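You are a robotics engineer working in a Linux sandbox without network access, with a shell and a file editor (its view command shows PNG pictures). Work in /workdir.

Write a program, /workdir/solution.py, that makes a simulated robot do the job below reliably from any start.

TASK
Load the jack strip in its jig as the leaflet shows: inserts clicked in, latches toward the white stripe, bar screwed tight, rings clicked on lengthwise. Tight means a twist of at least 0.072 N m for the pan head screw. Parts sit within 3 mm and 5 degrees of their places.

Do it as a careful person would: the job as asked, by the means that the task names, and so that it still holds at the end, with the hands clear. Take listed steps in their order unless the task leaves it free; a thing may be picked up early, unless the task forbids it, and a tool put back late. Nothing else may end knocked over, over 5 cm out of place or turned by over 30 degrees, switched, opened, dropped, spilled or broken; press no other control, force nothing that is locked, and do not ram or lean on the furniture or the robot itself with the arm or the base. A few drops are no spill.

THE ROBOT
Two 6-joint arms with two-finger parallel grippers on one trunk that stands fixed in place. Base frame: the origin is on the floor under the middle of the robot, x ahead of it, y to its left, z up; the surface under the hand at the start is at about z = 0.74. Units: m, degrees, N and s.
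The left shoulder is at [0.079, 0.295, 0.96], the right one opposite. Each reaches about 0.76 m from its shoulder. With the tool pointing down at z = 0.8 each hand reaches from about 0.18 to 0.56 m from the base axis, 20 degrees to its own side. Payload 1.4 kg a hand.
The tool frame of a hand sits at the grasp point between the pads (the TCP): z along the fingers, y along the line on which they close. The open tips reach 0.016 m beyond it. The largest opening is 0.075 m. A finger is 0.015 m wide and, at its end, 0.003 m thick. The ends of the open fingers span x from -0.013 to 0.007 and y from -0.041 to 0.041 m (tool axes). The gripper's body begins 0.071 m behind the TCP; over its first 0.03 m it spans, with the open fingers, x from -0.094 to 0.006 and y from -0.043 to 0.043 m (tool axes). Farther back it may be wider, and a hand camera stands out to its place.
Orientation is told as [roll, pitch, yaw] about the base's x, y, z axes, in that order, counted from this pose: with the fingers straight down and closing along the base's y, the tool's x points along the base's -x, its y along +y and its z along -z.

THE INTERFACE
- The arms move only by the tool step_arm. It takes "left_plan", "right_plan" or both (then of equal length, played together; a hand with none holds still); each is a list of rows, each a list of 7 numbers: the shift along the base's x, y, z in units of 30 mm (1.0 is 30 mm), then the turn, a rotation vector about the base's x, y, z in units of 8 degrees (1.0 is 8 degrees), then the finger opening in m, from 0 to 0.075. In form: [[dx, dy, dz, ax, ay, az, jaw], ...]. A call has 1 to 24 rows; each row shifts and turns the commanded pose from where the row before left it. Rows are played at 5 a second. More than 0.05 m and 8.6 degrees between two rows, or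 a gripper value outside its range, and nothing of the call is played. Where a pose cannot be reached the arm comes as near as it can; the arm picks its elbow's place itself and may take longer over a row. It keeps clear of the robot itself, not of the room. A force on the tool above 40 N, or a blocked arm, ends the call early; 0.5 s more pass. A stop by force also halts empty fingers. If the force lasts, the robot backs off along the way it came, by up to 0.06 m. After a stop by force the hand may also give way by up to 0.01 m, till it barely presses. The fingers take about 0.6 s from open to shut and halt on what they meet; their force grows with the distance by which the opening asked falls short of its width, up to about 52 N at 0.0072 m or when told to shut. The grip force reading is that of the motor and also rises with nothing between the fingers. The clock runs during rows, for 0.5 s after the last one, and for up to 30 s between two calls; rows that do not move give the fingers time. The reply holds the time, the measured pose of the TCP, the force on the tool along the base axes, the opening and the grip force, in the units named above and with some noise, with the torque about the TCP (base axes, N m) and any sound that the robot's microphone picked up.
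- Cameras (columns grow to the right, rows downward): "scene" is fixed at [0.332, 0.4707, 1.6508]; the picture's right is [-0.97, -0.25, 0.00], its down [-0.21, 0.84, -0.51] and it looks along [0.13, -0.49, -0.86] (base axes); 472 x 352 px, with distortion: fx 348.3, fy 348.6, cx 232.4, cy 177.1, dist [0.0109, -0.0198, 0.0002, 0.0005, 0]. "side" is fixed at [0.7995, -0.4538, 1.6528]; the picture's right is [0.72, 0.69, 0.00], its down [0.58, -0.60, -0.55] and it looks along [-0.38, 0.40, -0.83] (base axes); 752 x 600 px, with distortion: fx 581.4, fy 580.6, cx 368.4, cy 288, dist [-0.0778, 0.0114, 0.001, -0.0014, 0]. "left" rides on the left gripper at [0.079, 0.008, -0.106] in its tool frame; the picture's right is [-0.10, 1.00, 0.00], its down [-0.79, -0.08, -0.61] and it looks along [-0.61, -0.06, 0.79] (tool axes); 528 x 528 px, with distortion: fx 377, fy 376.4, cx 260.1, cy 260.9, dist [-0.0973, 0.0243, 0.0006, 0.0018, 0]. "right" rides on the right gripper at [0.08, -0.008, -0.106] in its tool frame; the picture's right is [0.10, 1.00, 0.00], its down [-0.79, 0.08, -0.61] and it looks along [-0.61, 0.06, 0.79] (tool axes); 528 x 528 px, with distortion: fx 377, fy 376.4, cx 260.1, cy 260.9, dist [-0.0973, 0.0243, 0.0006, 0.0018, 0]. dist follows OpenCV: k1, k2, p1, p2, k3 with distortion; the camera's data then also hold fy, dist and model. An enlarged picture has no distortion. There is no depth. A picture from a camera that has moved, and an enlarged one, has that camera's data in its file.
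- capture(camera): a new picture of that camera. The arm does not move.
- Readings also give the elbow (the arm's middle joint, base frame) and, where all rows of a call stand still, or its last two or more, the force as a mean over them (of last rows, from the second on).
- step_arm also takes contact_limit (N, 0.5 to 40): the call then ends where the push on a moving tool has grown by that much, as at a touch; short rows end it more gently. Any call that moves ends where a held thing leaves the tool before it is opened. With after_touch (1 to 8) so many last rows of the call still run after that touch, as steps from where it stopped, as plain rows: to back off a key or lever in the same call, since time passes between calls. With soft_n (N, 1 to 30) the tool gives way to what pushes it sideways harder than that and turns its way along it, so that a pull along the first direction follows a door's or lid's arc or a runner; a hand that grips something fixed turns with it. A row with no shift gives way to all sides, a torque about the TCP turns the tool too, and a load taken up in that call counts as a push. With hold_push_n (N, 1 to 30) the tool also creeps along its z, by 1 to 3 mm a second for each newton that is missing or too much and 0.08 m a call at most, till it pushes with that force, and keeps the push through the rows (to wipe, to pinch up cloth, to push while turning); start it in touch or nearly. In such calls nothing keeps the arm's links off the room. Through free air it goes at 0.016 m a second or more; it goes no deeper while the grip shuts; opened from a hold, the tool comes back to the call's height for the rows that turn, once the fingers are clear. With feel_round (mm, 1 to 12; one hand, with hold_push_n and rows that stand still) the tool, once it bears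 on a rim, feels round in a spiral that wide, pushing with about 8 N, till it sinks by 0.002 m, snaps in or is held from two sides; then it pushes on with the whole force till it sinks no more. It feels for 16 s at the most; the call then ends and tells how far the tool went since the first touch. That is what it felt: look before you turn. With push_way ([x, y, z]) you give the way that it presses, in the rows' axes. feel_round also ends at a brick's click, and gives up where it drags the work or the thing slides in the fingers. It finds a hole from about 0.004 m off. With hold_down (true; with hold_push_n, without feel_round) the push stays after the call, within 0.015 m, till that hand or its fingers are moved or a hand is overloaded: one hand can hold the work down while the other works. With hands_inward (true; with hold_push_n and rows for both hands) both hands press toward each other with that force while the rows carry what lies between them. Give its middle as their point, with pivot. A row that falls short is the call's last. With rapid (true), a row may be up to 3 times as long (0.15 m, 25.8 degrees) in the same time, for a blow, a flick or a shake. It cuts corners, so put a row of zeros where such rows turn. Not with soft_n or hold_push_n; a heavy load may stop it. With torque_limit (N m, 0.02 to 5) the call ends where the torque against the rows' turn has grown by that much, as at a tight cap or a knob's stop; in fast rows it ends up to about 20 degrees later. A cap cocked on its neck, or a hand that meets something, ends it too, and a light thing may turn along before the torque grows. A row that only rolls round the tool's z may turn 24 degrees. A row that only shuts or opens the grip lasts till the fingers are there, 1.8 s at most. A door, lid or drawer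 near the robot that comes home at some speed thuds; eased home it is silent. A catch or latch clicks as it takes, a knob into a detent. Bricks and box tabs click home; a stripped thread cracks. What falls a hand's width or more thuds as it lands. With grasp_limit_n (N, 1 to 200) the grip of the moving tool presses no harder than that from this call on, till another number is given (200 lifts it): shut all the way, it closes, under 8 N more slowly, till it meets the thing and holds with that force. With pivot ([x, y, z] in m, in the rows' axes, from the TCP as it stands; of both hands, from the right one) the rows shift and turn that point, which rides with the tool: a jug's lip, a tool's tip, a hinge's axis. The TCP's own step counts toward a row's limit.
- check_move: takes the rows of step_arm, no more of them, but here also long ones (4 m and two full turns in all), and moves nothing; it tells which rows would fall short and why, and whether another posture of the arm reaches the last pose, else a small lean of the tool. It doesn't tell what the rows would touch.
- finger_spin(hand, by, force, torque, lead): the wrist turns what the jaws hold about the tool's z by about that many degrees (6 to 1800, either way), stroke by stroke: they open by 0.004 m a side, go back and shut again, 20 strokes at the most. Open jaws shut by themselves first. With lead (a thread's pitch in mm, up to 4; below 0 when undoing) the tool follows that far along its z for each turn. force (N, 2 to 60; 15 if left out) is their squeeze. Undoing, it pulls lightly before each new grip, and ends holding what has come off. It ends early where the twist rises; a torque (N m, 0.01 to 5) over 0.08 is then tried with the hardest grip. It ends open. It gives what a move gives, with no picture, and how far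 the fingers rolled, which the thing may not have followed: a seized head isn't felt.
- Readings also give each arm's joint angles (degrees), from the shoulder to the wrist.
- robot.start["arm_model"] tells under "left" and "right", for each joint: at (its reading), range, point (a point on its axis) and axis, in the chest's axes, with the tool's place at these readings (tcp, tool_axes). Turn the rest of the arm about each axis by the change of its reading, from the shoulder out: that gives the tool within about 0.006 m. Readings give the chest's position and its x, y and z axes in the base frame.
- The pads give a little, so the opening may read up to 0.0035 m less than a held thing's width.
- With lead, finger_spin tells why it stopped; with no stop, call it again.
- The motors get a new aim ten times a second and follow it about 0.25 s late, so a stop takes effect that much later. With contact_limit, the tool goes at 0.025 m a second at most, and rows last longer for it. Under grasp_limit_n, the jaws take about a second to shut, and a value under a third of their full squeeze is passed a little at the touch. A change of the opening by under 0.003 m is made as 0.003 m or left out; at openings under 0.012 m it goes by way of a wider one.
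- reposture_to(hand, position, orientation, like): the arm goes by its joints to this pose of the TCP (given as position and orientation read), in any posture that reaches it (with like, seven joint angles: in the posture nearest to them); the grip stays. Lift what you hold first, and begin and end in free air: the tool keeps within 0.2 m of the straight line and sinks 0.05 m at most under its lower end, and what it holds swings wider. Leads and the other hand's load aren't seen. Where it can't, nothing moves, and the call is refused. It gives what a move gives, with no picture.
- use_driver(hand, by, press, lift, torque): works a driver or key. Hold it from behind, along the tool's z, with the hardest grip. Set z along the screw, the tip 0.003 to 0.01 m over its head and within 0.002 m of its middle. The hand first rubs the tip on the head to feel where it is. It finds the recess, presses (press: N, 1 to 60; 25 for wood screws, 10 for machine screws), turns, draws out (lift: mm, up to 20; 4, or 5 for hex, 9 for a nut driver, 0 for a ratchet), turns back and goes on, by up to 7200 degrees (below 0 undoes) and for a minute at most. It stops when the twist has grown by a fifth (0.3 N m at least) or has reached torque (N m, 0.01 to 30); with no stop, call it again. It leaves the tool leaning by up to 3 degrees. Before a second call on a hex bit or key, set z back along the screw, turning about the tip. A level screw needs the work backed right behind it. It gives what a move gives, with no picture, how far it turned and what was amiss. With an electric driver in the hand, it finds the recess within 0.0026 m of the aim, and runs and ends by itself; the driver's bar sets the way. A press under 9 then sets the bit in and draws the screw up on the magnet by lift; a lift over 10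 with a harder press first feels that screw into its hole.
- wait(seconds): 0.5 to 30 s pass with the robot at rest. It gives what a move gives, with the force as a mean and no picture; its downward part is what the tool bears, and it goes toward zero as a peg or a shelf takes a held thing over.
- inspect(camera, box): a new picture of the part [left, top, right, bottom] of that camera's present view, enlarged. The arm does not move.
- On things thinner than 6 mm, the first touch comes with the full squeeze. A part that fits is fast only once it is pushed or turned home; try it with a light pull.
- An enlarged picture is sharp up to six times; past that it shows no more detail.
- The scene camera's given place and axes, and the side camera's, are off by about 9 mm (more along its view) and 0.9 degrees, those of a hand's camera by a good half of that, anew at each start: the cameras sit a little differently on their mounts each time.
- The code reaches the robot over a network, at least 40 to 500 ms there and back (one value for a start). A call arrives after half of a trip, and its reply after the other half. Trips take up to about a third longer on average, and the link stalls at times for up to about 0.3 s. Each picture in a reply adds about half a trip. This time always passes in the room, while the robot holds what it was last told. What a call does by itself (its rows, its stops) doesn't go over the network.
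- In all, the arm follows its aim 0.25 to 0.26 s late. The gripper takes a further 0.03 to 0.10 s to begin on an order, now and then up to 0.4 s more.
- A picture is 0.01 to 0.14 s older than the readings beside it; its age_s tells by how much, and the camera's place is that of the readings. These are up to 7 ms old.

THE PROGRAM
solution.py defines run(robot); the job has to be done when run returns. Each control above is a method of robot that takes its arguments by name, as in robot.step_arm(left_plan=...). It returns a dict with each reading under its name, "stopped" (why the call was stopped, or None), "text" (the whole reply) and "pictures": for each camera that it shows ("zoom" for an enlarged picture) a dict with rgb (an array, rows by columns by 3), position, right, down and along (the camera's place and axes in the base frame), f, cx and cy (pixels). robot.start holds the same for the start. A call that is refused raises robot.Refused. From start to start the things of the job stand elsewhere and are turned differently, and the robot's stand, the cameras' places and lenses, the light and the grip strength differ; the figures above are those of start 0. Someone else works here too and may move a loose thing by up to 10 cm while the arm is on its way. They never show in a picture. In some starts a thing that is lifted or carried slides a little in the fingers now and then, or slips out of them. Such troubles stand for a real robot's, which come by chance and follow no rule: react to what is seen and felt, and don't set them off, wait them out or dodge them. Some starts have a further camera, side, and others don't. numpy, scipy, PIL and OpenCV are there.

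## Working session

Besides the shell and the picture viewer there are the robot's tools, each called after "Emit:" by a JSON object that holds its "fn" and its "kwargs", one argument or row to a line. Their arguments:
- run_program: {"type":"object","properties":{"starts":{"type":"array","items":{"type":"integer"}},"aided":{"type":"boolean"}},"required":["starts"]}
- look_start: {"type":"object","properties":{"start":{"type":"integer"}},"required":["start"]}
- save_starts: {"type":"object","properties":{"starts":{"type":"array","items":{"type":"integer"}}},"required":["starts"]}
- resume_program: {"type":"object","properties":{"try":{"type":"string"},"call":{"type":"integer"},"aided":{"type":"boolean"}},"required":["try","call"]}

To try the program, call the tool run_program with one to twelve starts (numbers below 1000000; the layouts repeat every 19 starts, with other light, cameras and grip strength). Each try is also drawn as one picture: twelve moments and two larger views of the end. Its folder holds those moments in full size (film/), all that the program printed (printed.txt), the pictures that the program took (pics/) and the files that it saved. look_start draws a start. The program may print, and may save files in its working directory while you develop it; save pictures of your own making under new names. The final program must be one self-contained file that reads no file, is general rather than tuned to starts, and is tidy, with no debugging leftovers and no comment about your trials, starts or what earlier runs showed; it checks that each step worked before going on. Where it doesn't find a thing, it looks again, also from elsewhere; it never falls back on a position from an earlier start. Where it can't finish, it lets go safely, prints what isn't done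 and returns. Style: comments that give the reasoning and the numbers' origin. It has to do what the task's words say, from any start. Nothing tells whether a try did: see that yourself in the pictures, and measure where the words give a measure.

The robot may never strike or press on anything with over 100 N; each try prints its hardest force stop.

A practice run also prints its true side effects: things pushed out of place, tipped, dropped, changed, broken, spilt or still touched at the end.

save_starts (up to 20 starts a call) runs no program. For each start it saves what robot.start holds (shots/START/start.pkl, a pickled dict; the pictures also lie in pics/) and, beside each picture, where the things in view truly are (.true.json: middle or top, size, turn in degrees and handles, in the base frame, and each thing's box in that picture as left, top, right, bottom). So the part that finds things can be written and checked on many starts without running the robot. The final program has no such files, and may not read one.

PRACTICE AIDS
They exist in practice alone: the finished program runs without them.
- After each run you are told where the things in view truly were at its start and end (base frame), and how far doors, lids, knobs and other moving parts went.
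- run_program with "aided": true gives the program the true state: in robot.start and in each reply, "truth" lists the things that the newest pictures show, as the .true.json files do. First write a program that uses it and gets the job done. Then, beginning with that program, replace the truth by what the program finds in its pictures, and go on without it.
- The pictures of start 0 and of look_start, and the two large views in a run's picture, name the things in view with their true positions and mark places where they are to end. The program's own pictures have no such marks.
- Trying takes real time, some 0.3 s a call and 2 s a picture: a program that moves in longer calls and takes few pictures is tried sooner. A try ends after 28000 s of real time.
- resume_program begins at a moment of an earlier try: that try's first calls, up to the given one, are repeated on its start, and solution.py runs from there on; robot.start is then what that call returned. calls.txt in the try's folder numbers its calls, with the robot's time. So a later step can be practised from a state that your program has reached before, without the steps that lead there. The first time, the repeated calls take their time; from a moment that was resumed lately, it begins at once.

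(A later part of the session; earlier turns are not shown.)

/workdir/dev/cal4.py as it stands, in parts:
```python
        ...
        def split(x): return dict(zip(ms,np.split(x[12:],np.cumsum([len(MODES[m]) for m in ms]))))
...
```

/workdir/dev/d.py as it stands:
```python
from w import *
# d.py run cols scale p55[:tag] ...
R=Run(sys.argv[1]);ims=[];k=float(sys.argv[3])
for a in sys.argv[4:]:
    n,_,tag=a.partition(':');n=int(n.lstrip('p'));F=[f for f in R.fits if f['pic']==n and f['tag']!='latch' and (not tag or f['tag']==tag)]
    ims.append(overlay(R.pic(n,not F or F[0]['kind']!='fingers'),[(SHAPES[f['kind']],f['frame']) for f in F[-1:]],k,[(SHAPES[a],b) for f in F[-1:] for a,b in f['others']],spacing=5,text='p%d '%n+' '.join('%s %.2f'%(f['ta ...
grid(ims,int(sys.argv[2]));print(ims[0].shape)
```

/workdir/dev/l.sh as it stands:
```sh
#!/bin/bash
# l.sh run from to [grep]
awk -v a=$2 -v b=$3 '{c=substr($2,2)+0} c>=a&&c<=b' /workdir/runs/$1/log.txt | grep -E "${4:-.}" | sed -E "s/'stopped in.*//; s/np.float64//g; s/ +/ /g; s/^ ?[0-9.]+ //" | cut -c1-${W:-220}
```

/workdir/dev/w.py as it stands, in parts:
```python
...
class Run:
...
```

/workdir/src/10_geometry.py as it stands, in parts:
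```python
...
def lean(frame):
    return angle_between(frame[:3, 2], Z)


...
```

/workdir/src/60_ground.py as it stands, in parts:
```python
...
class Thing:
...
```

```bash
cd /workdir/dev; c=$(grep -m1 "STEP the red" ../runs/018_start32/log.txt | awk '{print substr($2,2)}'); W=150 ./l.sh 018_start32 $c $((c+32)) 'held|over|TRUE red|TROUBLE|take'; c=$(grep -m1 "STEP the left screw" ../runs/018_start33/log.txt | awk '{print substr($2,2)}'); W=150 ./l.sh 018_start33 $((c-8)) $((c+50)) 'held|over|TRUE pan|TROUBLE|take|RELEASED|TRUE cable'; python3 d.py 018_start31 3 0.8 p184:held p186:held p204:held
```

```text
c191 take red 7.12 left 21.00 [ 1. -40. 73.]
c198 TRUE red alarm jack [0.518, 0.298, 0.755] 72.00 0
c199 TRUE red alarm jack [0.517, 0.298, 0.776] 72.00 0
c200 fit held p116 red [ 10.5 292.5 -8.2 3.5 19. 161.2] 0.62 [ 2.52 0.22 -2.15 0.2 14.04 0.58] [18.18 0.22 28.63]
c201 TRUE red alarm jack [0.503, 0.128, 0.84] -18.00 25
c202 TRUE red alarm jack [0.505, -0.005, 0.812] -89.00 13
c203 fit held p118 red [-0. -3.9 28.6 0.7 -0.3 1.5] 0.66 [-0.16 0.19 0.22 -0.7 -0.13 -0.1 ] [18.02 0.41 28.85]
c204 TRUE red alarm jack [0.507, -0.01, 0.812] -90.00 14
c205 fit held p120 red [ 2.2 -8.3 29.1 -0.2 -0.8 0. ] 0.67 [-0.02 0.01 0.01 0.11 -0.01 0.17] [18. 0.42 28.86]
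c206 TRUE red alarm jack [0.506, -0.011, 0.812] -91.00 14
c207 fit held p122 red [ 0.9 -9.5 29.1 -0.1 -0.5 -0.2] 0.65 [ 0.08 -0.01 -0.11 0.02 0.01 0.04] [18.08 0.41 28.75]
c208 TRUE red alarm jack [0.507, -0.013, 0.804] -91.00 16
c210 TRUE red alarm jack [0.507, -0.014, 0.804] -91.00 17
c212 TRUE red alarm jack [0.508, -0.014, 0.804] -91.00 17
c214 TRUE red alarm jack [0.507, -0.015, 0.804] -91.00 18
c220 TRUE red alarm jack [0.507, -0.016, 0.804] -91.00 18
c221 TRUE red alarm jack [0.506, -0.021, 0.806] -92.00 21
c222 over [ 0.22 -8.07 30.74 -7.68 -0.29 -1.25]
c223 TRUE red alarm jack [0.505, -0.02, 0.806] -92.00 22
c480 over [0.3 1.07 0.74 0.2 0.27 0.09]
c482 TRUE cable support bar [0.505, -0.001, 0.81] -90.00 0
c487 RELEASED bar [-0.65 0.05 0.53 -0.45 -0.5 -0.26] False
c487 take screw 1.13 left 9.00 [ -0. 5. 119.]
c500 TRUE pan head screw [0.602, 0.36, 0.76] -88.00 14
c501 TRUE pan head screw [0.6, 0.36, 0.78] -88.00 15
c502 TRUE pan head screw [0.601, 0.36, 0.78] -88.00 15
c502 fit held p300 screw [ 87.1 359.5 3.6 -22.2 -2.2 -178.4] 0.56 [ -0.94 2.73 -2.08 -12.57 -6.84 -2.24] [ 0.47 2.73 22.23]
c503 TRUE pan head screw [0.508, 0.114, 0.828] -148.00 1
c505 fit held p303 screw [ 3.1 114.4 53.1 -0.4 0.6 121.4] 0.53 [ 0.19 -0.08 -0.21 0.74 -0.05 -1.14] [ 0.67 2.65 22.02]
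c506 TRUE pan head screw [0.506, 0.113, 0.824] -148.00 0
c508 fit held p306 screw [ 0.3 113.7 49.6 -0.2 0.4 121.3] 0.53 [ 0.36 0.08 -0.69 0.2 -0.54 -1.32] [ 1.02 2.72 21.32]
c509 TRUE pan head screw [0.505, 0.113, 0.823] -148.00 0
c511 fit held p309 screw [ -0.2 113.5 48.6 -0.2 0.4 121.4] 0.51 [-0.08 -0.02 0.13 0.34 -0.32 -1.44] [ 0.94 2.7 21.45]
c512 TRUE pan head screw [0.504, 0.112, 0.821] -148.00 1
c514 fit held p312 screw [ -1. 112.3 46.8 -0.4 0.1 120.9] 0.53 [ 0.25 0. -0.35 0.37 -0.1 -1.13] [ 1.19 2.71 21.11]
c515 TRUE pan head screw [0.505, 0.111, 0.819] -148.00 1
c516 TRUE pan head screw [0.505, 0.112, 0.818] -148.00 1
c517 fit held p315 screw [ -0.5 112.1 43.6 -0.7 0.1 121.2] 0.54 [ 0.02 0.02 -0.01 0.22 -0.22 -1.41] [ 1.22 2.72 21.09]
c518 TRUE pan head screw [0.505, 0.111, 0.812] -148.00 1
c519 over [ 0.19 -0.65 3.38 -0.52 -0.74 -0.24]
c520 TRUE pan head screw [0.506, 0.11, 0.812] -148.00 1
c521 over [ 0.38 -0.98 3.12 -0.77 -0.65 0.01]
c521 TROUBLE it missed its hole
c524 TRUE pan head screw [0.504, 0.111, 0.829] -148.00 1
c526 TRUE pan head screw [0.507, 0.113, 0.826] -162.00 1
c528 fit held p322 screw [ 1.9 113.6 51.7 -0.7 0.2 106.4] 0.55 [-0.36 -0.21 0.59 0.93 -0.35 -0.77] [ 0.85 2.51 21.69]
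c529 TRUE pan head screw [0.506, 0.113, 0.823] -162.00 1
c531 fit held p325 screw [ 1. 113.9 48.8 -0.5 0.2 106.8] 0.54 [ 0.02 0.03 -0.08 0.22 -0.38 -1.42] [ 0.87 2.54 21.61]
c532 TRUE pan head screw [0.507, 0.113, 0.824] -163.00 1
c534 fit held p328 screw [ 1.6 113.8 48.3 -1. 0. 106.5] 0.55 [-0.14 -0.04 0.28 0.37 -0.18 -1.25] [ 0.73 2.5 21.89]
c535 TRUE pan head screw [0.506, 0.111, 0.823] -163.00 1
c537 fit held p331 screw [ 1.1 112.2 47.3 -0.9 -0.4 106.2] 0.52 [ 0.13 -0.01 -0.25 0.36 -0.35 -1.19] [ 0.86 2.49 21.63]
(422, 422, 3)
```

View /workdir/pics/m.png

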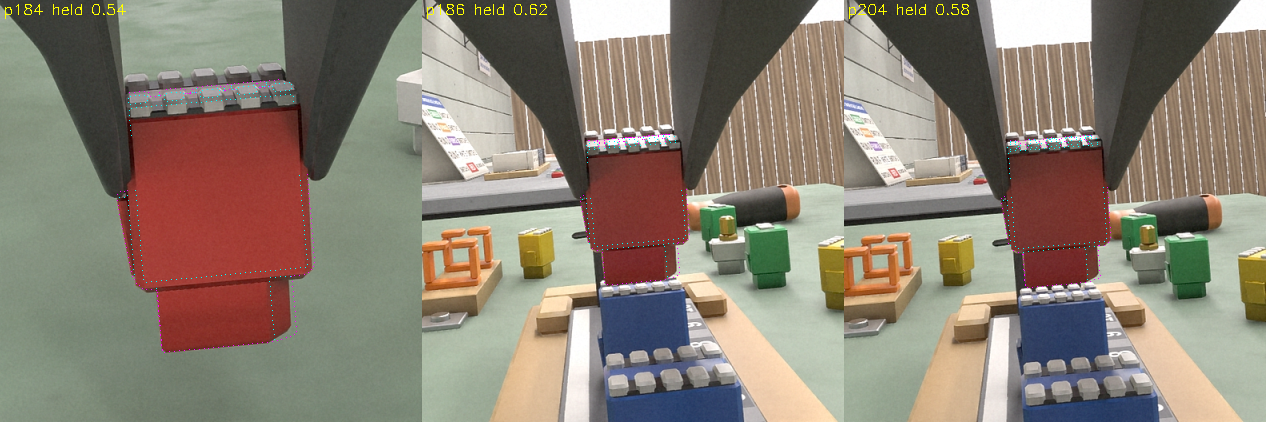

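```bash
cd /workdir/dev; for r in 31 34; do grep -E -B7 "TROUBLE (it is no longer|no hand)" ../runs/018_start$r/log.txt | grep -vE " mv | travel" | sed -E 's/ +/ /g' | cut -c8-170; done; for r in 33 34; do grep -E "STEP" ../runs/018_start$r/log.txt | awk '{printf "%s:%s ", $2,$4}'; echo; done; cat > hd.py <<'E'
# held fits against truth
from w import *
import re
for d in sorted(sum((glob.glob('/workdir/runs/'+a) for a in sys.argv[1:]),[])):
    R=Run(os.path.basename(d));prev=None
    for f in R.fits:
        if f['tag']=='held' and prev in('spot','latch'):
            c=R.D['pics'][f['pic']]['call'];m=Thing(f['kind'],f['frame']).middle+[.505,0,.768]
            T=min(R.D['calls'][c-1][2]['truth'],key=lambda t:np.linalg.norm(t['centre']-m));v=np.array(f['moved'][1:-1].split(),float)
            print(d[-2:],'p%d'%f['pic'],f['kind'],'%.2f'%f['score'],'true',T['tilt'],'fit %.0f'%lean(f['frame']),'hand %.0f'%(180-lean(R.D['pics'][f['pic']]['tool'])),v.round(1))
        prev=f['tag']
E
python3 hd.py '018*' | sed -E 's/ +/ /g'
```

```text
c224 TRUE blue data jack [0.474, -0.321, 0.755] 25.00 0
c225 fit spot p138 blue [ 14.5 -233.2 -20.2 0.2 0.4 114.2] 0.02 [ 3.88 14.01 9.51 -0.01 0.01 0.6 ]
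c225 TROUBLE it is no longer where it was seen
c336 RELEASED yellow [-0.58 -0.05 1.05 0.3 1.15 -0.06] True
c336 STEP the green insert in port 5 0
c336 take green 7.34 right 21.00 [ 0. -30. 81.]
c339 fit spot p191 green [-139.6 -270.8 -16.8 -0.1 0.2 -10.4] 0.02 [12.42 6.94 16.73 -0.02 -0.01 -1. ]
c339 TROUBLE it is no longer where it was seen

c577 fit tie p329 strip [ 1.1 -0.3 2.4 0.1 -0.3 -0.1] 0.67 [ 1.07 -0.25 2.32]
c577 fit spot p330 white [ -0.1 -49.3 -6.6 -0.2 0.3 -0. ] 0.78 [-0.06 -0.54 0.81 -0.22 0.31 -0.01]
c577 fit latch p330 white [ -0.1 -49.3 -6.6 -0.2 0.3 -0. ] 4.14
c577 RELEASED white [-0.06 -0.54 0.81 -0.22 0.31 -0.01] True
c577 STEP the bar 0
c577 take bar inf left 16.10 [ 90. -0. 161.]
c577 TROUBLE no hand can get a grip on it

c2086 STEP the left ring 0
c2086 take ring 4.09 right 12.00 [ -0. -35. 0.]
c2089 fit tie p696 holder [ 78.3 -272.4 -7.6 0.2 0.1 179.3] 0.41 [ 1.82 -0.05 3.72]
c2089 fit spot p697 ring [ 77.5 -246.2 -18.1 0.1 0.5 179.8] 0.37 [-0.03 0.36 0.04 -0.24 -0.21 -0.18]
c2089 TROUBLE it is no longer where it was seen
c81:the c126:the c164:the c192:the c231:the c276:the c313:the c354:the c384:the c417:the c444:the c487:the c521:the c544:the c567:the c609:the c632:the c649:the c672:the c689:the c715:the 
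c79:the c128:the c159:the c196:the c266:the c306:the c336:the c339:the c426:the c478:the c507:the c545:the c577:the c577:the c644:the c676:the c696:the c726:the c749:the c1435:the c2086:the c2089:the c2168:the c2210:the c2210:the c2244:the c2277:the c2310:the c2343:the c2376:the c2409:the c2442:the c2475:the 
31 p49 blue 0.66 true 0 fit 1 hand 1 [-0.2 -0.1 -0.2 -0.2 0.1 0.1]
31 p51 blue 0.65 true 0 fit 1 hand 0 [-0.2 -0.4 -0.2 0.6 -0. -0.1]
31 p81 blue 0.54 true 0 fit 1 hand 14 [-0.6 -0.1 -0. -0. 0.5 0.2]
31 p164 blue 0.68 true 1 fit 1 hand 16 [-0.1 -0.2 -0.2 0.7 -0. 0.1]
31 p184 red 0.54 true 0 fit 13 hand 40 [ 1.6 -0.3 -0.8 0.7 13.6 0.2]
32 p50 blue 0.63 true 1 fit 1 hand 1 [-0.2 -0.2 -0. 0.6 0. 0.7]
32 p70 blue 0.62 true 0 fit 1 hand 14 [ 0.2 0.1 -0.1 0.2 0.2 0.9]
32 p96 blue 0.59 true 0 fit 1 hand 10 [-0. 0.4 0.1 -0.1 0.2 0.4]
32 p116 red 0.62 true 0 fit 14 hand 41 [ 2.5 0.2 -2.2 0.2 14. 0.6]
33 p45 blue 0.56 true 0 fit 1 hand 1 [-1.5 0.1 0.6 0.1 0. 0. ]
33 p77 blue 0.58 true 0 fit 1 hand 14 [-0.4 -0.1 0.4 0.6 0.2 0.3]
33 p103 blue 0.68 true 0 fit 0 hand 15 [-1.2 -0. 0.4 -0.1 0. -0.2]
33 p117 red 0.62 true 0 fit 1 hand 20 [-0.8 0.2 1.6 -0.3 -0. -0.2]
33 p139 yellow 0.52 true 0 fit 0 hand 10 [-0.8 -0. -0. 0.3 0.4 0.4]
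33 p171 yellow 0.69 true 0 fit 1 hand 9 [-1. -0.1 0.4 0. 0. -0.2]
33 p193 green 0.57 true 0 fit 2 hand 29 [-1.7 0. 0.4 -0.1 1.1 0.1]
33 p221 green 0.59 true 0 fit 1 hand 4 [-1.5 0. -0.8 -0.1 -0.7 -0.1]
33 p237 white 0.40 true 0 fit 1 hand 15 [-1.4 0.1 0.4 -0. 0.1 -0.1]
33 p257 white 0.56 true 0 fit 0 hand 15 [-0.6 -0.4 -0.2 0.7 0.1 0.1]
33 p270 bar 0.55 true 1 fit 2 hand 25 [ 0. -0.2 1. 1.5 0.2 -0.8]
33 p300 screw 0.56 true 15 fit 14 hand 6 [ -0.9 2.7 -2.1 -12.6 -6.8 -2.2]
34 p44 blue 0.64 true 0 fit 1 hand 1 [-1.1 -0. -0.2 -0. 0. -0.2]
34 p46 blue 0.54 true 0 fit 0 hand 5 [-0.6 -0.1 -0. 0.2 0. -0. ]
34 p70 blue 0.62 true 0 fit 1 hand 14 [-0.7 -0.1 -0.1 0.1 0.3 -0.1]
34 p90 blue 0.61 true 0 fit 0 hand 15 [-0.3 0.1 -0.6 -0. -0.1 0.6]
34 p112 red 0.51 true 0 fit 4 hand 40 [-0.1 -0. 0.1 -0.5 3.6 -0.4]
34 p114 red 0.59 true 1 fit 1 hand 20 [-1.4 -0.3 -0.1 1.1 0.5 0.8]
34 p150 yellow 0.54 true 0 fit 1 hand 29 [-3. -0.1 1.2 0.7 0.1 0.8]
34 p178 yellow 0.55 true 0 fit 1 hand 9 [-2.9 0.1 4.8 0.1 -1.9 0.8]
34 p212 green 0.53 true 1 fit 1 hand 24 [-3. -0.3 -0.6 0.4 0.7 -0.5]
34 p214 green 0.56 true 0 fit 0 hand 24 [-1.2 -0. -0.3 -0.1 -1. -0.1]
34 p232 green 0.62 true 0 fit 1 hand 4 [-1.3 0.1 -0.7 -0.1 0.1 0. ]
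34 p268 white 0.22 true 0 fit 1 hand 15 [-1.1 -0.1 -0.1 0.1 -0.1 -0.1]
34 p282 white 0.65 true 0 fit 0 hand 15 [-1.1 -0. 0.1 0.1 0.3 0. ]
34 p346 bar 0.57 true 1 fit 1 hand 26 [-1.1 -0.2 1.3 -0.3 -0.1 -0. ]
34 p368 screw 0.58 true 15 fit 15 hand 10 [ 1.1 2.8 0.3 -13.5 -4.2 -4.6]
34 p579 screw 0.56 true 2 fit 2 hand 39 [-1.6 -0.4 2.4 3.1 -0. 0.7]
34 p712 ring 0.71 true 2 fit 2 hand 36 [-3.2 1.4 8.6 -1.5 2.6 3.8]
```

```bash
cd /workdir/dev; grep -hE "calib .* 5 " ../runs/018*/log.txt | sed -E 's/ +/ /g' | cut -c7-150; for r in 31 32 33 34; do grep -E "adopt .* (holder|bar) " ../runs/018_start$r/log.txt | head -$((r==34?6:3)) | sed -E 's/ +/ /g' | cut -c7-120; done; W=150 ./l.sh 018_start34 2168 2185 'fit|grip|TRUE or'; for r in 33 34; do grep -E -A16 "STEP the left screw 0" ../runs/018_start$r/log.txt | grep -E "fit|grip" | sed -E 's/ +/ /g' | cut -c7-150;  grep -E -A30 "STEP the left screw 0" ../runs/018_start$r/log.txt | grep -E "grip" | sed -E 's/ +/ /g' | cut -c7-150; done; grep -E "RESULT|NECK" ../runs/018_start34/log.txt | awk '{printf "%s ", ($3=="NECK")?"\n"$2" "$4:substr($4,1,2)}' | tr '\n' '|'
```

```text
c17 calib left 5 [496.27 -2.57 771.72 -0. 0.47 -0.28] [ 0. -0.17 0.05 1.88 -0.42 0.89] [ 0.99 2.45 2.94 -0.02 0.29 0.11] worst 2.00
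c34 calib right 5 [494.03 1.7 770.92 -0.24 0.38 0.05] [ 0. -0.09 0.07 2.61 -0.11 1.58] [ 4.47 3.48 -7.31 0.13 0.19 -0.02] worst 2.10
c19 calib left 5 [495.39 -9.38 771.68 0.06 0.15 -0.74] [ 0. -0.03 0.05 1.87 -1.83 4.89] [ 0.06 1.68 -0.84 -0.19 0.12 0.05] worst 1.70
c36 calib right 5 [493.48 0.06 771.79 -0.26 0.21 -0.23] [ 0. -0.21 0.03 3.13 -0.07 0.53] [ 0.94 6.22 -3.65 0.21 0.51 -0.12] worst 1.80
c34 calib right 5 [496.46 -3.67 771.38 -0.4 0.29 0.16] [ 0. -0.37 0.21 2.18 0.59 -0.88] [ 5.83 -0.57 -8.57 0.28 -0.07 0.18] worst 1.70
c17 calib left 5 [515.65 3.36 769.04 0.19 0.15 0.31] [ 0. -0.23 0.02 -1.51 1.23 1.92] [-5.44 -4.06 5.81 0.09 -0.74 0.04] worst 1.80
c34 calib right 5 [501.62 -6.93 771.05 -0.37 0.43 -0.49] [ 0. -0.37 0.11 1.52 1.63 0.21] [-1.92 5.81 -3.18 0.13 -0.14 0.14] worst 1.80
c41 fit adopt p19 holder [ 81.5 -273.4 -13.4 -0.6 -0. -179.7] 0.62 0.46
 c48 fit adopt p25 bar [ 206.2 -240.8 -20.8 -0. -0.1 178.7] 0.15 0.73
 c48 fit adopt p25 bar [ 209.2 -239.3 -16.2 127. 0.7 -127. ] 0.15 0.76
c45 fit adopt p23 holder [ 80.4 -272.8 -13.9 -0.6 -0. -179.6] 0.53 0.50
c49 fit adopt p26 bar [ 220.3 -165.2 -23.9 0. -0.1 176.2] 0.13 0.62
c49 fit adopt p26 bar [ 220.5 -151.4 -11.1 179.9 -5.2 -0. ] 0.17 0.57
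c41 fit adopt p19 holder [ 79. -270.9 -12.7 -0.7 -0. -179.7] 0.63 0.50
 c63 fit adopt p32 bar [ 14.2 205.1 -27.1 -0. 0. -98.8] 0.51 0.70
 c73 fit adopt p40 holder [ 88.7 336.9 -12.9 -0.1 0.1 179.9] 0.71 0.68
c42 fit adopt p20 holder [ 77.1 -272.4 -11.4 -0.4 -0.1 -179.3] 0.54 0.48
 c64 fit adopt p33 bar [ 53.1 193.7 -27.1 -0.2 0.2 -108.2] 0.38 0.75
 c64 fit adopt p33 bar [ 58.7 196.2 -11. 82.6 59.2 -83. ] 0.47 0.78
 c72 fit adopt p39 holder [ 91.6 336.6 -12.5 -0.2 0. 179.8] 0.72 0.68
 c366 fit adopt p203 bar [ 53.3 193.3 -26.9 -0.2 0.3 -108.3] 0.38 0.75
 c366 fit adopt p203 bar [ 58.9 195.8 -10.9 82.6 59.2 -83. ] 0.45 0.79
c2168 fit tie p743 strip [ 0.4 -0.4 0.1 -0.3 0.3 0.1] 0.63 [ 0.56 -0.09 -0.23]
c2169 TRUE orange cable ring [0.507, 0.05, 0.831] 91.00 6
c2170 TRUE orange cable ring [0.506, 0.049, 0.831] 91.00 5
c2171 TRUE orange cable ring [0.504, 0.047, 0.843] 91.00 4
c2173 TRUE orange cable ring [0.504, 0.046, 0.841] 91.00 3
c2174 fit tie p745 strip [1. 2.6 0.6 0.1 0.3 0.3] 0.64 [1.02 2.5 0.67]
c2174 fit held p746 ring [ -2.6 47.8 56. 2.8 2.2 -89.5] 0.80 [-1.95 -0.02 2.67 -0.07 -3.18 -0.47] [12.56 1.71 45.63]
c2175 TRUE orange cable ring [0.508, 0.047, 0.84] 90.00 1
c2176 fit tie p747 strip [-0.6 0.7 0.5 0. 0.1 0.1] 0.63 [-0.53 0.66 0.48]
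c2176 fit held p748 ring [ 2.2 47.8 54.5 1.6 -0.3 -90.1] 0.82 [-0.17 -0.19 0.32 0.36 -0.05 -0.23] [12.39 1.52 45.95]
c2177 TRUE orange cable ring [0.507, 0.047, 0.842] 90.00 1
c2178 fit tie p749 strip [-0.3 0.1 0.1 -0. -0. 0.1] 0.63 [-0.38 0.14 0.06]
c2178 fit held p750 ring [ 1. 48.2 56.7 0.3 -0.1 -90. ] 0.77 [-0.03 -0.09 0.03 0.14 -0.03 -0.13] [12.35 1.43 45.97]
c2179 TRUE orange cable ring [0.506, 0.047, 0.836] 90.00 1
c2180 fit tie p751 strip [ 0.2 0.1 -0.4 0.1 0. -0.1] 0.66 [ 0.33 0.02 -0.32]
c2180 fit held p752 ring [ -0.5 47.5 50.7 -0.1 0. -90.2] 0.72 [-0.13 0.06 0.19 0.1 -0.06 0.22] [12.22 1.48 46.17]
c2181 TRUE orange cable ring [0.506, 0.048, 0.835] 90.00 1
c2182 fit tie p753 strip [-0.3 0.2 0.2 0. 0. 0. ] 0.65 [-0.26 0.21 0.19]
c2182 fit held p754 ring [ -0.7 46.4 50.6 -1.3 -1.1 -90.2] 0.75 [ 1.2 -0.04 -1.78 -0.06 1.48 0.1 ] [13.42 1.44 44.39]
c2183 TRUE orange cable ring [0.505, 0.048, 0.831] 90.00 0
c2184 fit tie p755 strip [ 1.3 -0.8 0.2 0.1 0.1 -0.2] 0.66 [ 1.54 -0.97 0.37]
c2184 fit held p756 ring [ -0.9 45.8 47.4 -1.5 -2.4 -90.1] 0.78 [ 0.75 -0.09 -1.34 0.13 1.47 -0.1 ] [14.16 1.35 43.04]
c2185 TRUE orange cable ring [0.504, 0.051, 0.832] 90.00 2
 c490 fit tie p297 holder [ 91.8 336.5 -14.5 -0.7 -0.1 -179.9] 0.63 [ 2.91 -0.36 -1.68]
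 c491 fit spot p299 screw [ 88.6 360.2 -19.7 -0.9 1.6 179. ] 0.49 [-0.26 -1.47 -1.06 -0.94 -0.46 0.04]
 c499 at grip [ 0.48 0.29 -0.29 -0.14 -0.16 0.15]
 c499 at grip [ 0.48 0.29 -0.29 -0.14 -0.16 0.15]
 c500 gripped [ 0.73 0.51 1.3 0.09 -0.16 0.26]
 c647 fit tie p365 holder [ 95.3 334.7 -13.2 -0.3 -0.1 -179.9] 0.56 [ 3.52 -1.87 -0.62]
 c648 fit spot p367 screw [ 91.5 361.7 -19. -0.6 0.4 179.4] 0.49 [-0.11 0.35 -0.75 -0.23 -0.21 0.05]
 c651 at grip [-0.26 0.32 0.6 -0.02 -0.27 0.26]
 c652 gripped [ 0.14 -0.49 0.5 0.01 -0.14 0.35]
 c654 fit held p368 screw [ 91.2 359.3 4.1 -22. -5.6 -176.8] 0.58 [ 1.06 2.8 0.31 -13.51 -4.17 -4.61] [ 0.9 2.8 23.58]
 c651 at grip [-0.26 0.32 0.6 -0.02 -0.27 0.26]
 c652 gripped [ 0.14 -0.49 0.5 0.01 -0.14 0.35]
|c778 43.85 tu tu tu tu tu |c820 43.43 tu tu tu tu tu |c856 42.77 tu tu tu tu tu |c896 42.03 tu tu tu tu tu |c943 41.37 tu tu tu tu tu |c984 40.45 tu tu tu tu tu |c1022 39.70 tu tu tu fa |c1060 39.08 ti |c1075 39.26 ti |c1088 39.34 fa |c1099 39.46 fa |c1113 38.92 fa |c1126 39.23 fa |c1139 39.38 fa |c1151 38.97 fa |c1165 39.29 fa |c1178 38.97 fa |c1193 38.79 fa |c1207 39.18 fa |c1221 39.32 fa |c1236 38.89 fa |c1249 38.71 fa |c1262 39.23 fa |c1274 38.95 fa |c1286 39.31 fa |c1300 39.38 fa |c1315 38.95 fa |c1326 39.31 fa |c1338 39.00 fa |c1350 39.31 fa |c1362 38.97 fa |c1375 39.30 fa |c1389 38.94 fa |c1399 38.89 fa |c1410 38.76 fa |c1423 38.63 tu |c1486 43.78 tu tu tu tu tu |c1525 43.22 tu tu tu tu tu |c1561 42.63 tu tu tu tu tu |c1596 41.48 tu tu tu tu tu |c1647 40.95 tu tu tu tu tu |c1698 40.20 tu tu tu tu tu |c1749 39.44 tu fa |c1773 39.03 ti |c1788 38.63 ti |c1803 38.51 fa |c1818 38.57 fa |c1833 38.53 fa |c1848 38.30 fa |c1863 38.30 fa |c1878 38.30 fa |c1893 38.33 fa |c1908 38.30 fa |c1923 38.30 fa |c1938 38.30 fa |c1953 38.30 fa |c1968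 38.30 fa |c1983 38.30 fa |c1998 38.30 fa |c2013 38.30 fa |c2028 38.30 fa |c2043 38.30 fa |c2058 38.30 fa |c2073 38.30 tu 
```

```bash
cd /workdir/dev; python3 d.py 018_start34 3 0.8 p268:held p696:tie p697:spot p712:held p365:tie p367:spot
```

```text
(422, 422, 3)
```

View /workdir/pics/m.png

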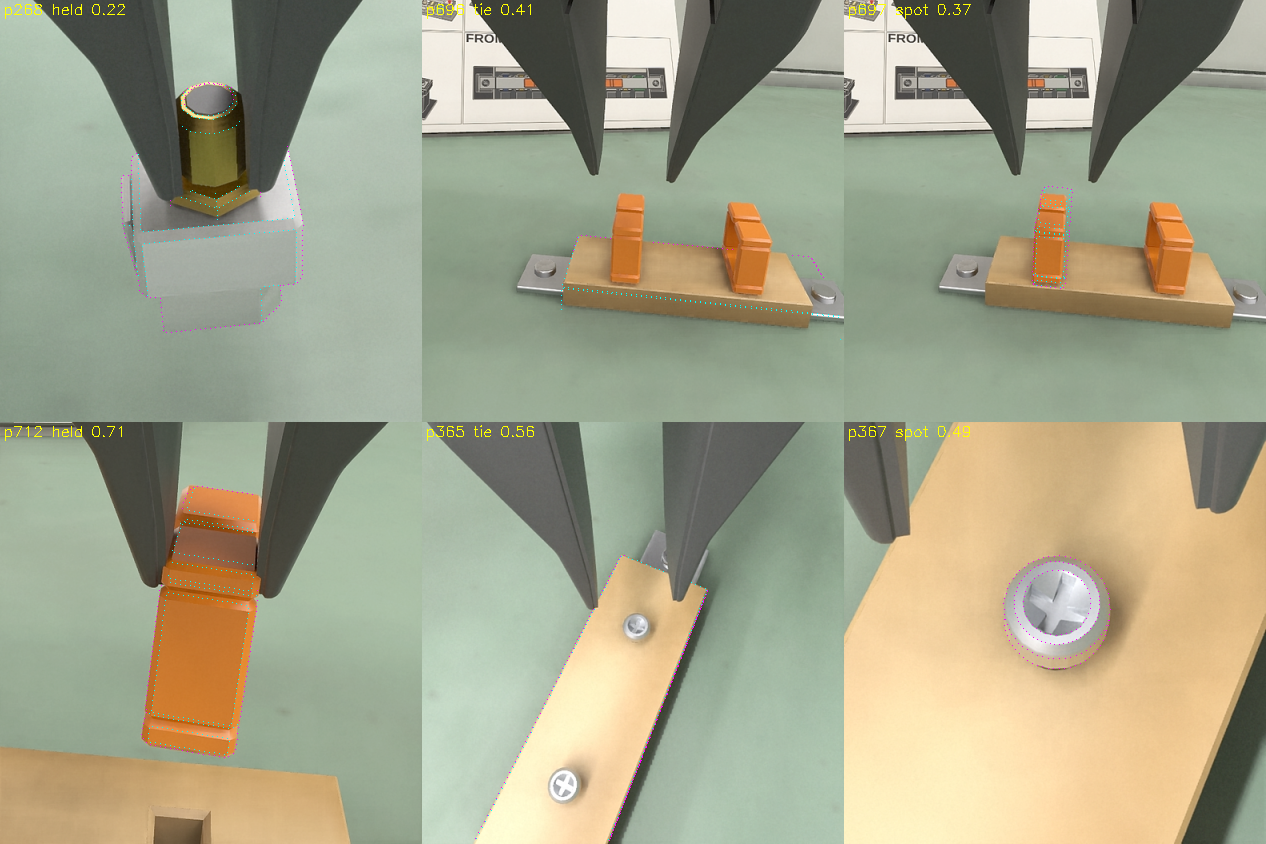

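```bash
cd /workdir && ls && wc -l src/*.py
```

```text
build.py
dev
ed.py
mont.py
old
pics
runs
shots
solution.py
src
start0
tr.py
   10 src/00_head.py
   34 src/05_dev.py
   74 src/10_geometry.py
  129 src/20_shapes.py
  171 src/30_parts.py
  180 src/40_vision.py
   45 src/45_colours.py
  253 src/50_arm.py
   79 src/60_ground.py
  244 src/70_bench.py
  103 src/80_plans.py
  234 src/85_hands.py
  227 src/90_job.py
   16 src/95_run.py
 1799 total
```

```bash
cd /workdir && cat src/90_job.py src/95_run.py
```

```text
# ---------------------------------------------------------------------------
# The job
# ---------------------------------------------------------------------------

RIM = (POCKET_FLOOR + 4) * MM           # the top of the pockets that take the bar's ends
HEAD = 9 * MM                           # the width of a screw's head
SEATED = (POCKET_FLOOR + BAR_TAB) * MM  # the underside of a screw's head once it bears on the bar


class Step:
    """One part to be put in: its kind, its frame when it is home, and how deep it goes into its hole."""

    def __init__(self, name, kind, seat, depth):
        self.name, self.kind, self.seat, self.depth = name, kind, seat, depth * MM


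def leaflet():
    steps = [Step(f"the {colour} insert in port {port + 1}", colour, shift(0, PORTS[port] * MM, -NOSE * MM), NOSE)
             for colour in INSERT_ORDER for port in range(10) if LOADING[port] == colour]
    steps.append(Step("the bar", "bar", shift(z=POCKET_FLOOR * MM), 4))
    ends = (("left", 1), ("right", -1))
    steps += [Step(f"the {end} screw", "screw", shift(0, s * POST * MM, THREAD * MM), SEATED / MM - THREAD)
              for end, s in ends]
    peg = (POCKET_FLOOR + BAR_HEIGHT - RING_PEG) * MM
    return steps + [Step(f"the {end} ring", "ring", shift(0, s * RING_HOLE * MM, peg) @ spin(Z, 90), RING_PEG)
                    for end, s in ends]


class Job(Hands):
    def install(self, step):
        """Does a step, and tries again where it goes wrong."""
        put_in = {"bar": self.lay_bar, "screw": self.start_screw}.get(step.kind, self.click_in)
        misses = 0
        for attempt in range(10):
            log('STEP', step.name, attempt)  #DEV
            try:
                if attempt:
                    self.recover()
                misses = misses + 1 if self.held else 0
                thing = self.held or self.choose(step)
                target = self.fetch(thing, step.seat, regrip=misses > 2)
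                put_in(self.busy, thing, target, step.depth)
                thing.done = True
                return
            except Trouble as trouble:
                print(f"{step.name}: {trouble}")
                log('TROUBLE', trouble)  #DEV
        raise Trouble(f"gave up on {step.name}")

    def recover(self):
        """Gets the hand clear. If it is empty, things may have moved or fallen: the bench is looked over anew."""
        if self.busy:
            with contextlib.suppress(Trouble):
                self.busy.grip(None, rest=2)
                self.check_grip(self.busy)
            if self.held:
                return self.back_off(self.busy, self.busy.tool)
            self.let_go(self.busy, SNUG)
        self.things = [thing for thing in self.things if thing.base or thing.kind in ("strip", "holder")]
        self.survey()

    def choose(self, step):
        """Places are filled from the left, so the leftmost part of a kind has the shortest way."""
        loose = [thing for thing in self.things if thing.kind == step.kind and not thing.done]
        if not loose:
            raise Trouble("it is nowhere to be seen")
        return max(loose, key=lambda thing: (thing.base is self.strip, thing.frame[1, 3]))

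    def stops(self, thing, ground):
        """Frames in which a thing can be set down between the robot and the jig, where both hands reach."""
        if thing.kind in ("ring", "screw") and lean(thing.frame) < 45:   # upright, they would only fall over
            return []
        spots = [(x, y, 0) for x in (0.34, 0.3, 0.38) for y in (0, 0.04, -0.04, 0.08, -0.08)]
        x, y, _ = ground.roomiest(carry(self.arms[0].stand, np.add(spots, TABLE_IN_BASE * Z)))[0]
        rests = resting(thing.kind)[:None if lean(thing.frame) > 135 else 1]   # a hand turns it 90 degrees at a time
        yaws = (0,) if thing.kind == "bar" else range(0, 360, 30)
        return [shift(x, y) @ spin(Z, yaw) @ rest for yaw in yaws for rest in rests]

    def fetch(self, thing, seat, regrip):
        """Gets a thing into a hand in a grip that can seat it. Returns the frame that it is to have there."""
        ground = self.ground(thing)
        route = Route(self.arms, ground, thing.kind, seat, self.stops(thing, ground))
        for _ in range(5):
            if not self.held:
                self.pick(thing, route)
            target, seated = route.leaving(self.busy, self.hold, self.width, 100 * regrip)
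            if seated:
                return target
            self.set_down(self.busy, target)
            if regrip:   # it may not have gone in because it was the wrong way round
                thing.sure, regrip = 0.0, False
        raise Trouble("no grip will seat it")

    def release(self, arm, thing, target, spare):
        """Lets go of a thing on the strip and measures how far it is from its place."""
        self.let_go(arm, spare)
        thing.frame, thing.base = target, self.strip
        if thing.kind == "bar":
            self.vantage(arm, thing.middle, 0.26, 0)
        if not self.spot(arm, thing) and not arm.clicked:
            self.lose(thing, "it is not where it was let go")
        log('RELEASED', thing.kind, gap(thing.frame, target) * U, arm.clicked)  #DEV
        return gap(thing.frame, target)

    # --- inserts and rings

    def click_in(self, arm, thing, target, depth):
        self.offer(arm, target, depth)
        if not self.lower(arm, target, depth, 3):
            arm.rise(7 * MM, pace=2)
            arm.feel_in(28)
            if not arm.clicked and self.miss(arm, target)[2] > depth - 2.7 * MM:
                raise Trouble("it missed its hole")
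        relaxed = arm.aim
        for _ in range(6):   # each 5 mm adds about 7 N; a catch takes up to 25 N
            if arm.clicked or not arm.rise(-5 * MM, pace=2, rest=1):
                break
        arm.move(relaxed, pace=8)
        miss = self.release(arm, thing, target, SNUG)
        if not arm.clicked and np.linalg.norm(miss[:3]) > 0.7 * MM:   # the catch holds it up by 1.5 mm or more
            raise Trouble("it did not click")
        thing.frame = target

    # --- the bar

    def lay_bar(self, arm, bar, target, depth):
        self.offer(arm, target, depth)
        if not self.lower(arm, target, depth, 3):
            raise Trouble("it missed its pockets")
        arm.rise(-3 * MM, pace=2)
        miss = self.release(arm, bar, target, ROOMY)
        # An end that lies on its pocket's rim is 4 mm too high and at least 1.8 mm to one side.
        if max(np.linalg.norm(miss[:3] + np.cross(miss[3:], s * POST * MM * Y)) for s in (-1, 1)) > 2.5 * MM:
            raise Trouble("an end is not down in its pocket")
        bar.frame = target

    # --- the screws

    def start_screw(self, arm, screw, target, depth):
        self.offer(arm, target, depth)
        if not self.lower(arm, target, depth, 1):
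            raise Trouble("it missed its hole")
        arm.rise(-2 * MM, pace=2)
        self.release(arm, screw, target, ROOMY)
        self.tighten(screw, shift(*target[:2, 3]))

    def stroke_yaws(self, post):
        """The arm and the yaws, clockwise, of the longest stroke that an upright hand can make over a post.
        The camera faces the strip's middle, so that the fingers' sloping backs stay clear of the bar."""
        yaws, strokes = np.sort(np.arange(25, 160, 5) * np.sign(post[1, 3]))[::-1], []
        for arm in self.arms:
            fine = [arm.reaches([over(post, yaw, RIM + rise) for rise in (0, 10 * MM)], 2) for yaw in yaws]
            strokes.append((arm, yaws[fine]))
        arm, yaws = max(strokes, key=lambda stroke: len(stroke[1]))
        if len(yaws) < 4:
            raise Trouble("no hand can turn it")
        return arm, yaws

    def stroke(self, arm, post, yaws, tips, jaw, twist):
        """Turns the open hand back, pinches the head with the pads' ends at a height, turns it clockwise till
        it resists with a twist, and opens again. Returns "turned", "tight" or "failed"."""
        way_back = np.linspace(yaw_of(arm.tool), yaws[0], 8)
        if not arm.play(arm.postures([over(post, yaw, tips + 2.5 * MM) for yaw in way_back])[0]):
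            return "failed"
        start = over(post, yaws[0], tips)
        arm.settle(start, (2, 1.5, 0.6), 5)
        log('stroke', gap(arm.tool, start) * U, tips * 1e3)  #DEV
        if np.linalg.norm(gap(arm.tool, start)[:3]) > 3.5 * MM:
            return "failed"
        smooth = arm.grip(jaw, rest=3)
        if arm.opening > HEAD - PAD_GIVE:
            smooth &= arm.play(arm.postures([over(post, yaw, tips) for yaw in yaws[1:]])[0], torque_limit=twist)
        log('turned', gap(arm.tool, over(post, yaws[-1], tips)) * U)  #DEV
        gripped = arm.opening > HEAD - PAD_GIVE
        # A tight screw stops the hand at once; a later stop may be a finger that caught on something.
        tight = "torque" in (arm.reply["stopped"] or "") and yaws[0] - yaw_of(arm.tool) < 15
        smooth &= arm.grip(HEAD + 2 * SNUG, rest=2)
        return "tight" if gripped and tight else "turned" if gripped and smooth else "failed"

    def measure_head(self, arm, screw, post, yaw):
        """Lifts the hand clear and returns the height of the head's underside."""
        clear = over(post, yaw, RIM + 14 * MM)
        if self.busy is arm and np.linalg.norm(gap(clear, arm.tool)[:2]) < 0.02 and arm.tool[2, 2] < -0.995:
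            arm.correct(shift(z=gap(clear, arm.tool)[2]) @ arm.tool, pace=5)
            arm.play(arm.postures([over(post, between, RIM + 14 * MM) for between in np.linspace(yaw_of(arm.tool), yaw, 8)])[0], jaw=HEAD + 2 * SNUG)
        else:
            self.travel(arm, clear, jaw=HEAD + 2 * SNUG)
        arm.reset_aim()
        self.spot(arm, screw)
        screw.frame = shift(z=np.clip(screw.frame[2, 3], SEATED - SCREW_SHANK * MM, THREAD * MM)) @ post
        log('NECK', screw.frame[2, 3] * 1e3 + SCREW_SHANK)  #DEV
        return screw.frame[2, 3] + SCREW_SHANK * MM

    def tighten(self, screw, post):
        """The leaflet shows no tool, and the fingers can twist a head with about 0.16 N m before they slip."""
        arm, yaws = self.stroke_yaws(post)
        crosswise = yaws[abs(abs(yaws) - 90).argmin()]
        turned, stops = 0, 0
        for _ in range(40):
            neck = self.measure_head(arm, screw, post, crosswise)
            tips = max(neck - MM, RIM + 0.6 * MM)
            arm.correct(over(post, crosswise, tips + 3 * MM), pace=4)
            for _ in range(5):
                # The grip is gentle till the thread has caught. The last twist is harder, for a margin.
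                result = self.stroke(arm, post, yaws, tips, HEAD - 5 * MM if turned < 360 and not stops else 0,
                                     0.09 if stops < 2 else 0.13)
                log('RESULT', result)  #DEV
                if stops >= 2 and result != "failed" and neck < SEATED + 1.5 * MM:
                    return self.back_off(arm, arm.tool)
                if result != "turned":
                    stops += result == "tight"
                    break
                turned, stops = turned + yaws[0] - yaws[-1], 0
            if turned > 4000:   # 5.5 mm at a pitch of 0.8 mm take 2500 degrees
                break
        raise Trouble("it does not get tight")


def yaw_of(tool):
    return heading(tool @ pose(FINGERS_DOWN))


def over(post, yaw, tips):
    """The frame of an upright hand whose pads end at a height over a post."""
    return shift(z=tips + PAD * MM) @ post @ facing(yaw, 0)


def run(robot):
    robot = Recorder(robot)  #DEV
    job, steps = Job(robot), leaflet()
    try:
        job.calibrate()
        job.survey()
        while steps:
            job.install(steps[0])
            steps.pop(0)
    except Trouble as trouble:
        print(trouble)
    finally:
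        for arm in job.arms:
            job.park(arm)
        robot.save()  #DEV
    print("Not done: " + ", ".join(step.name for step in steps) if steps else "All done.")
```

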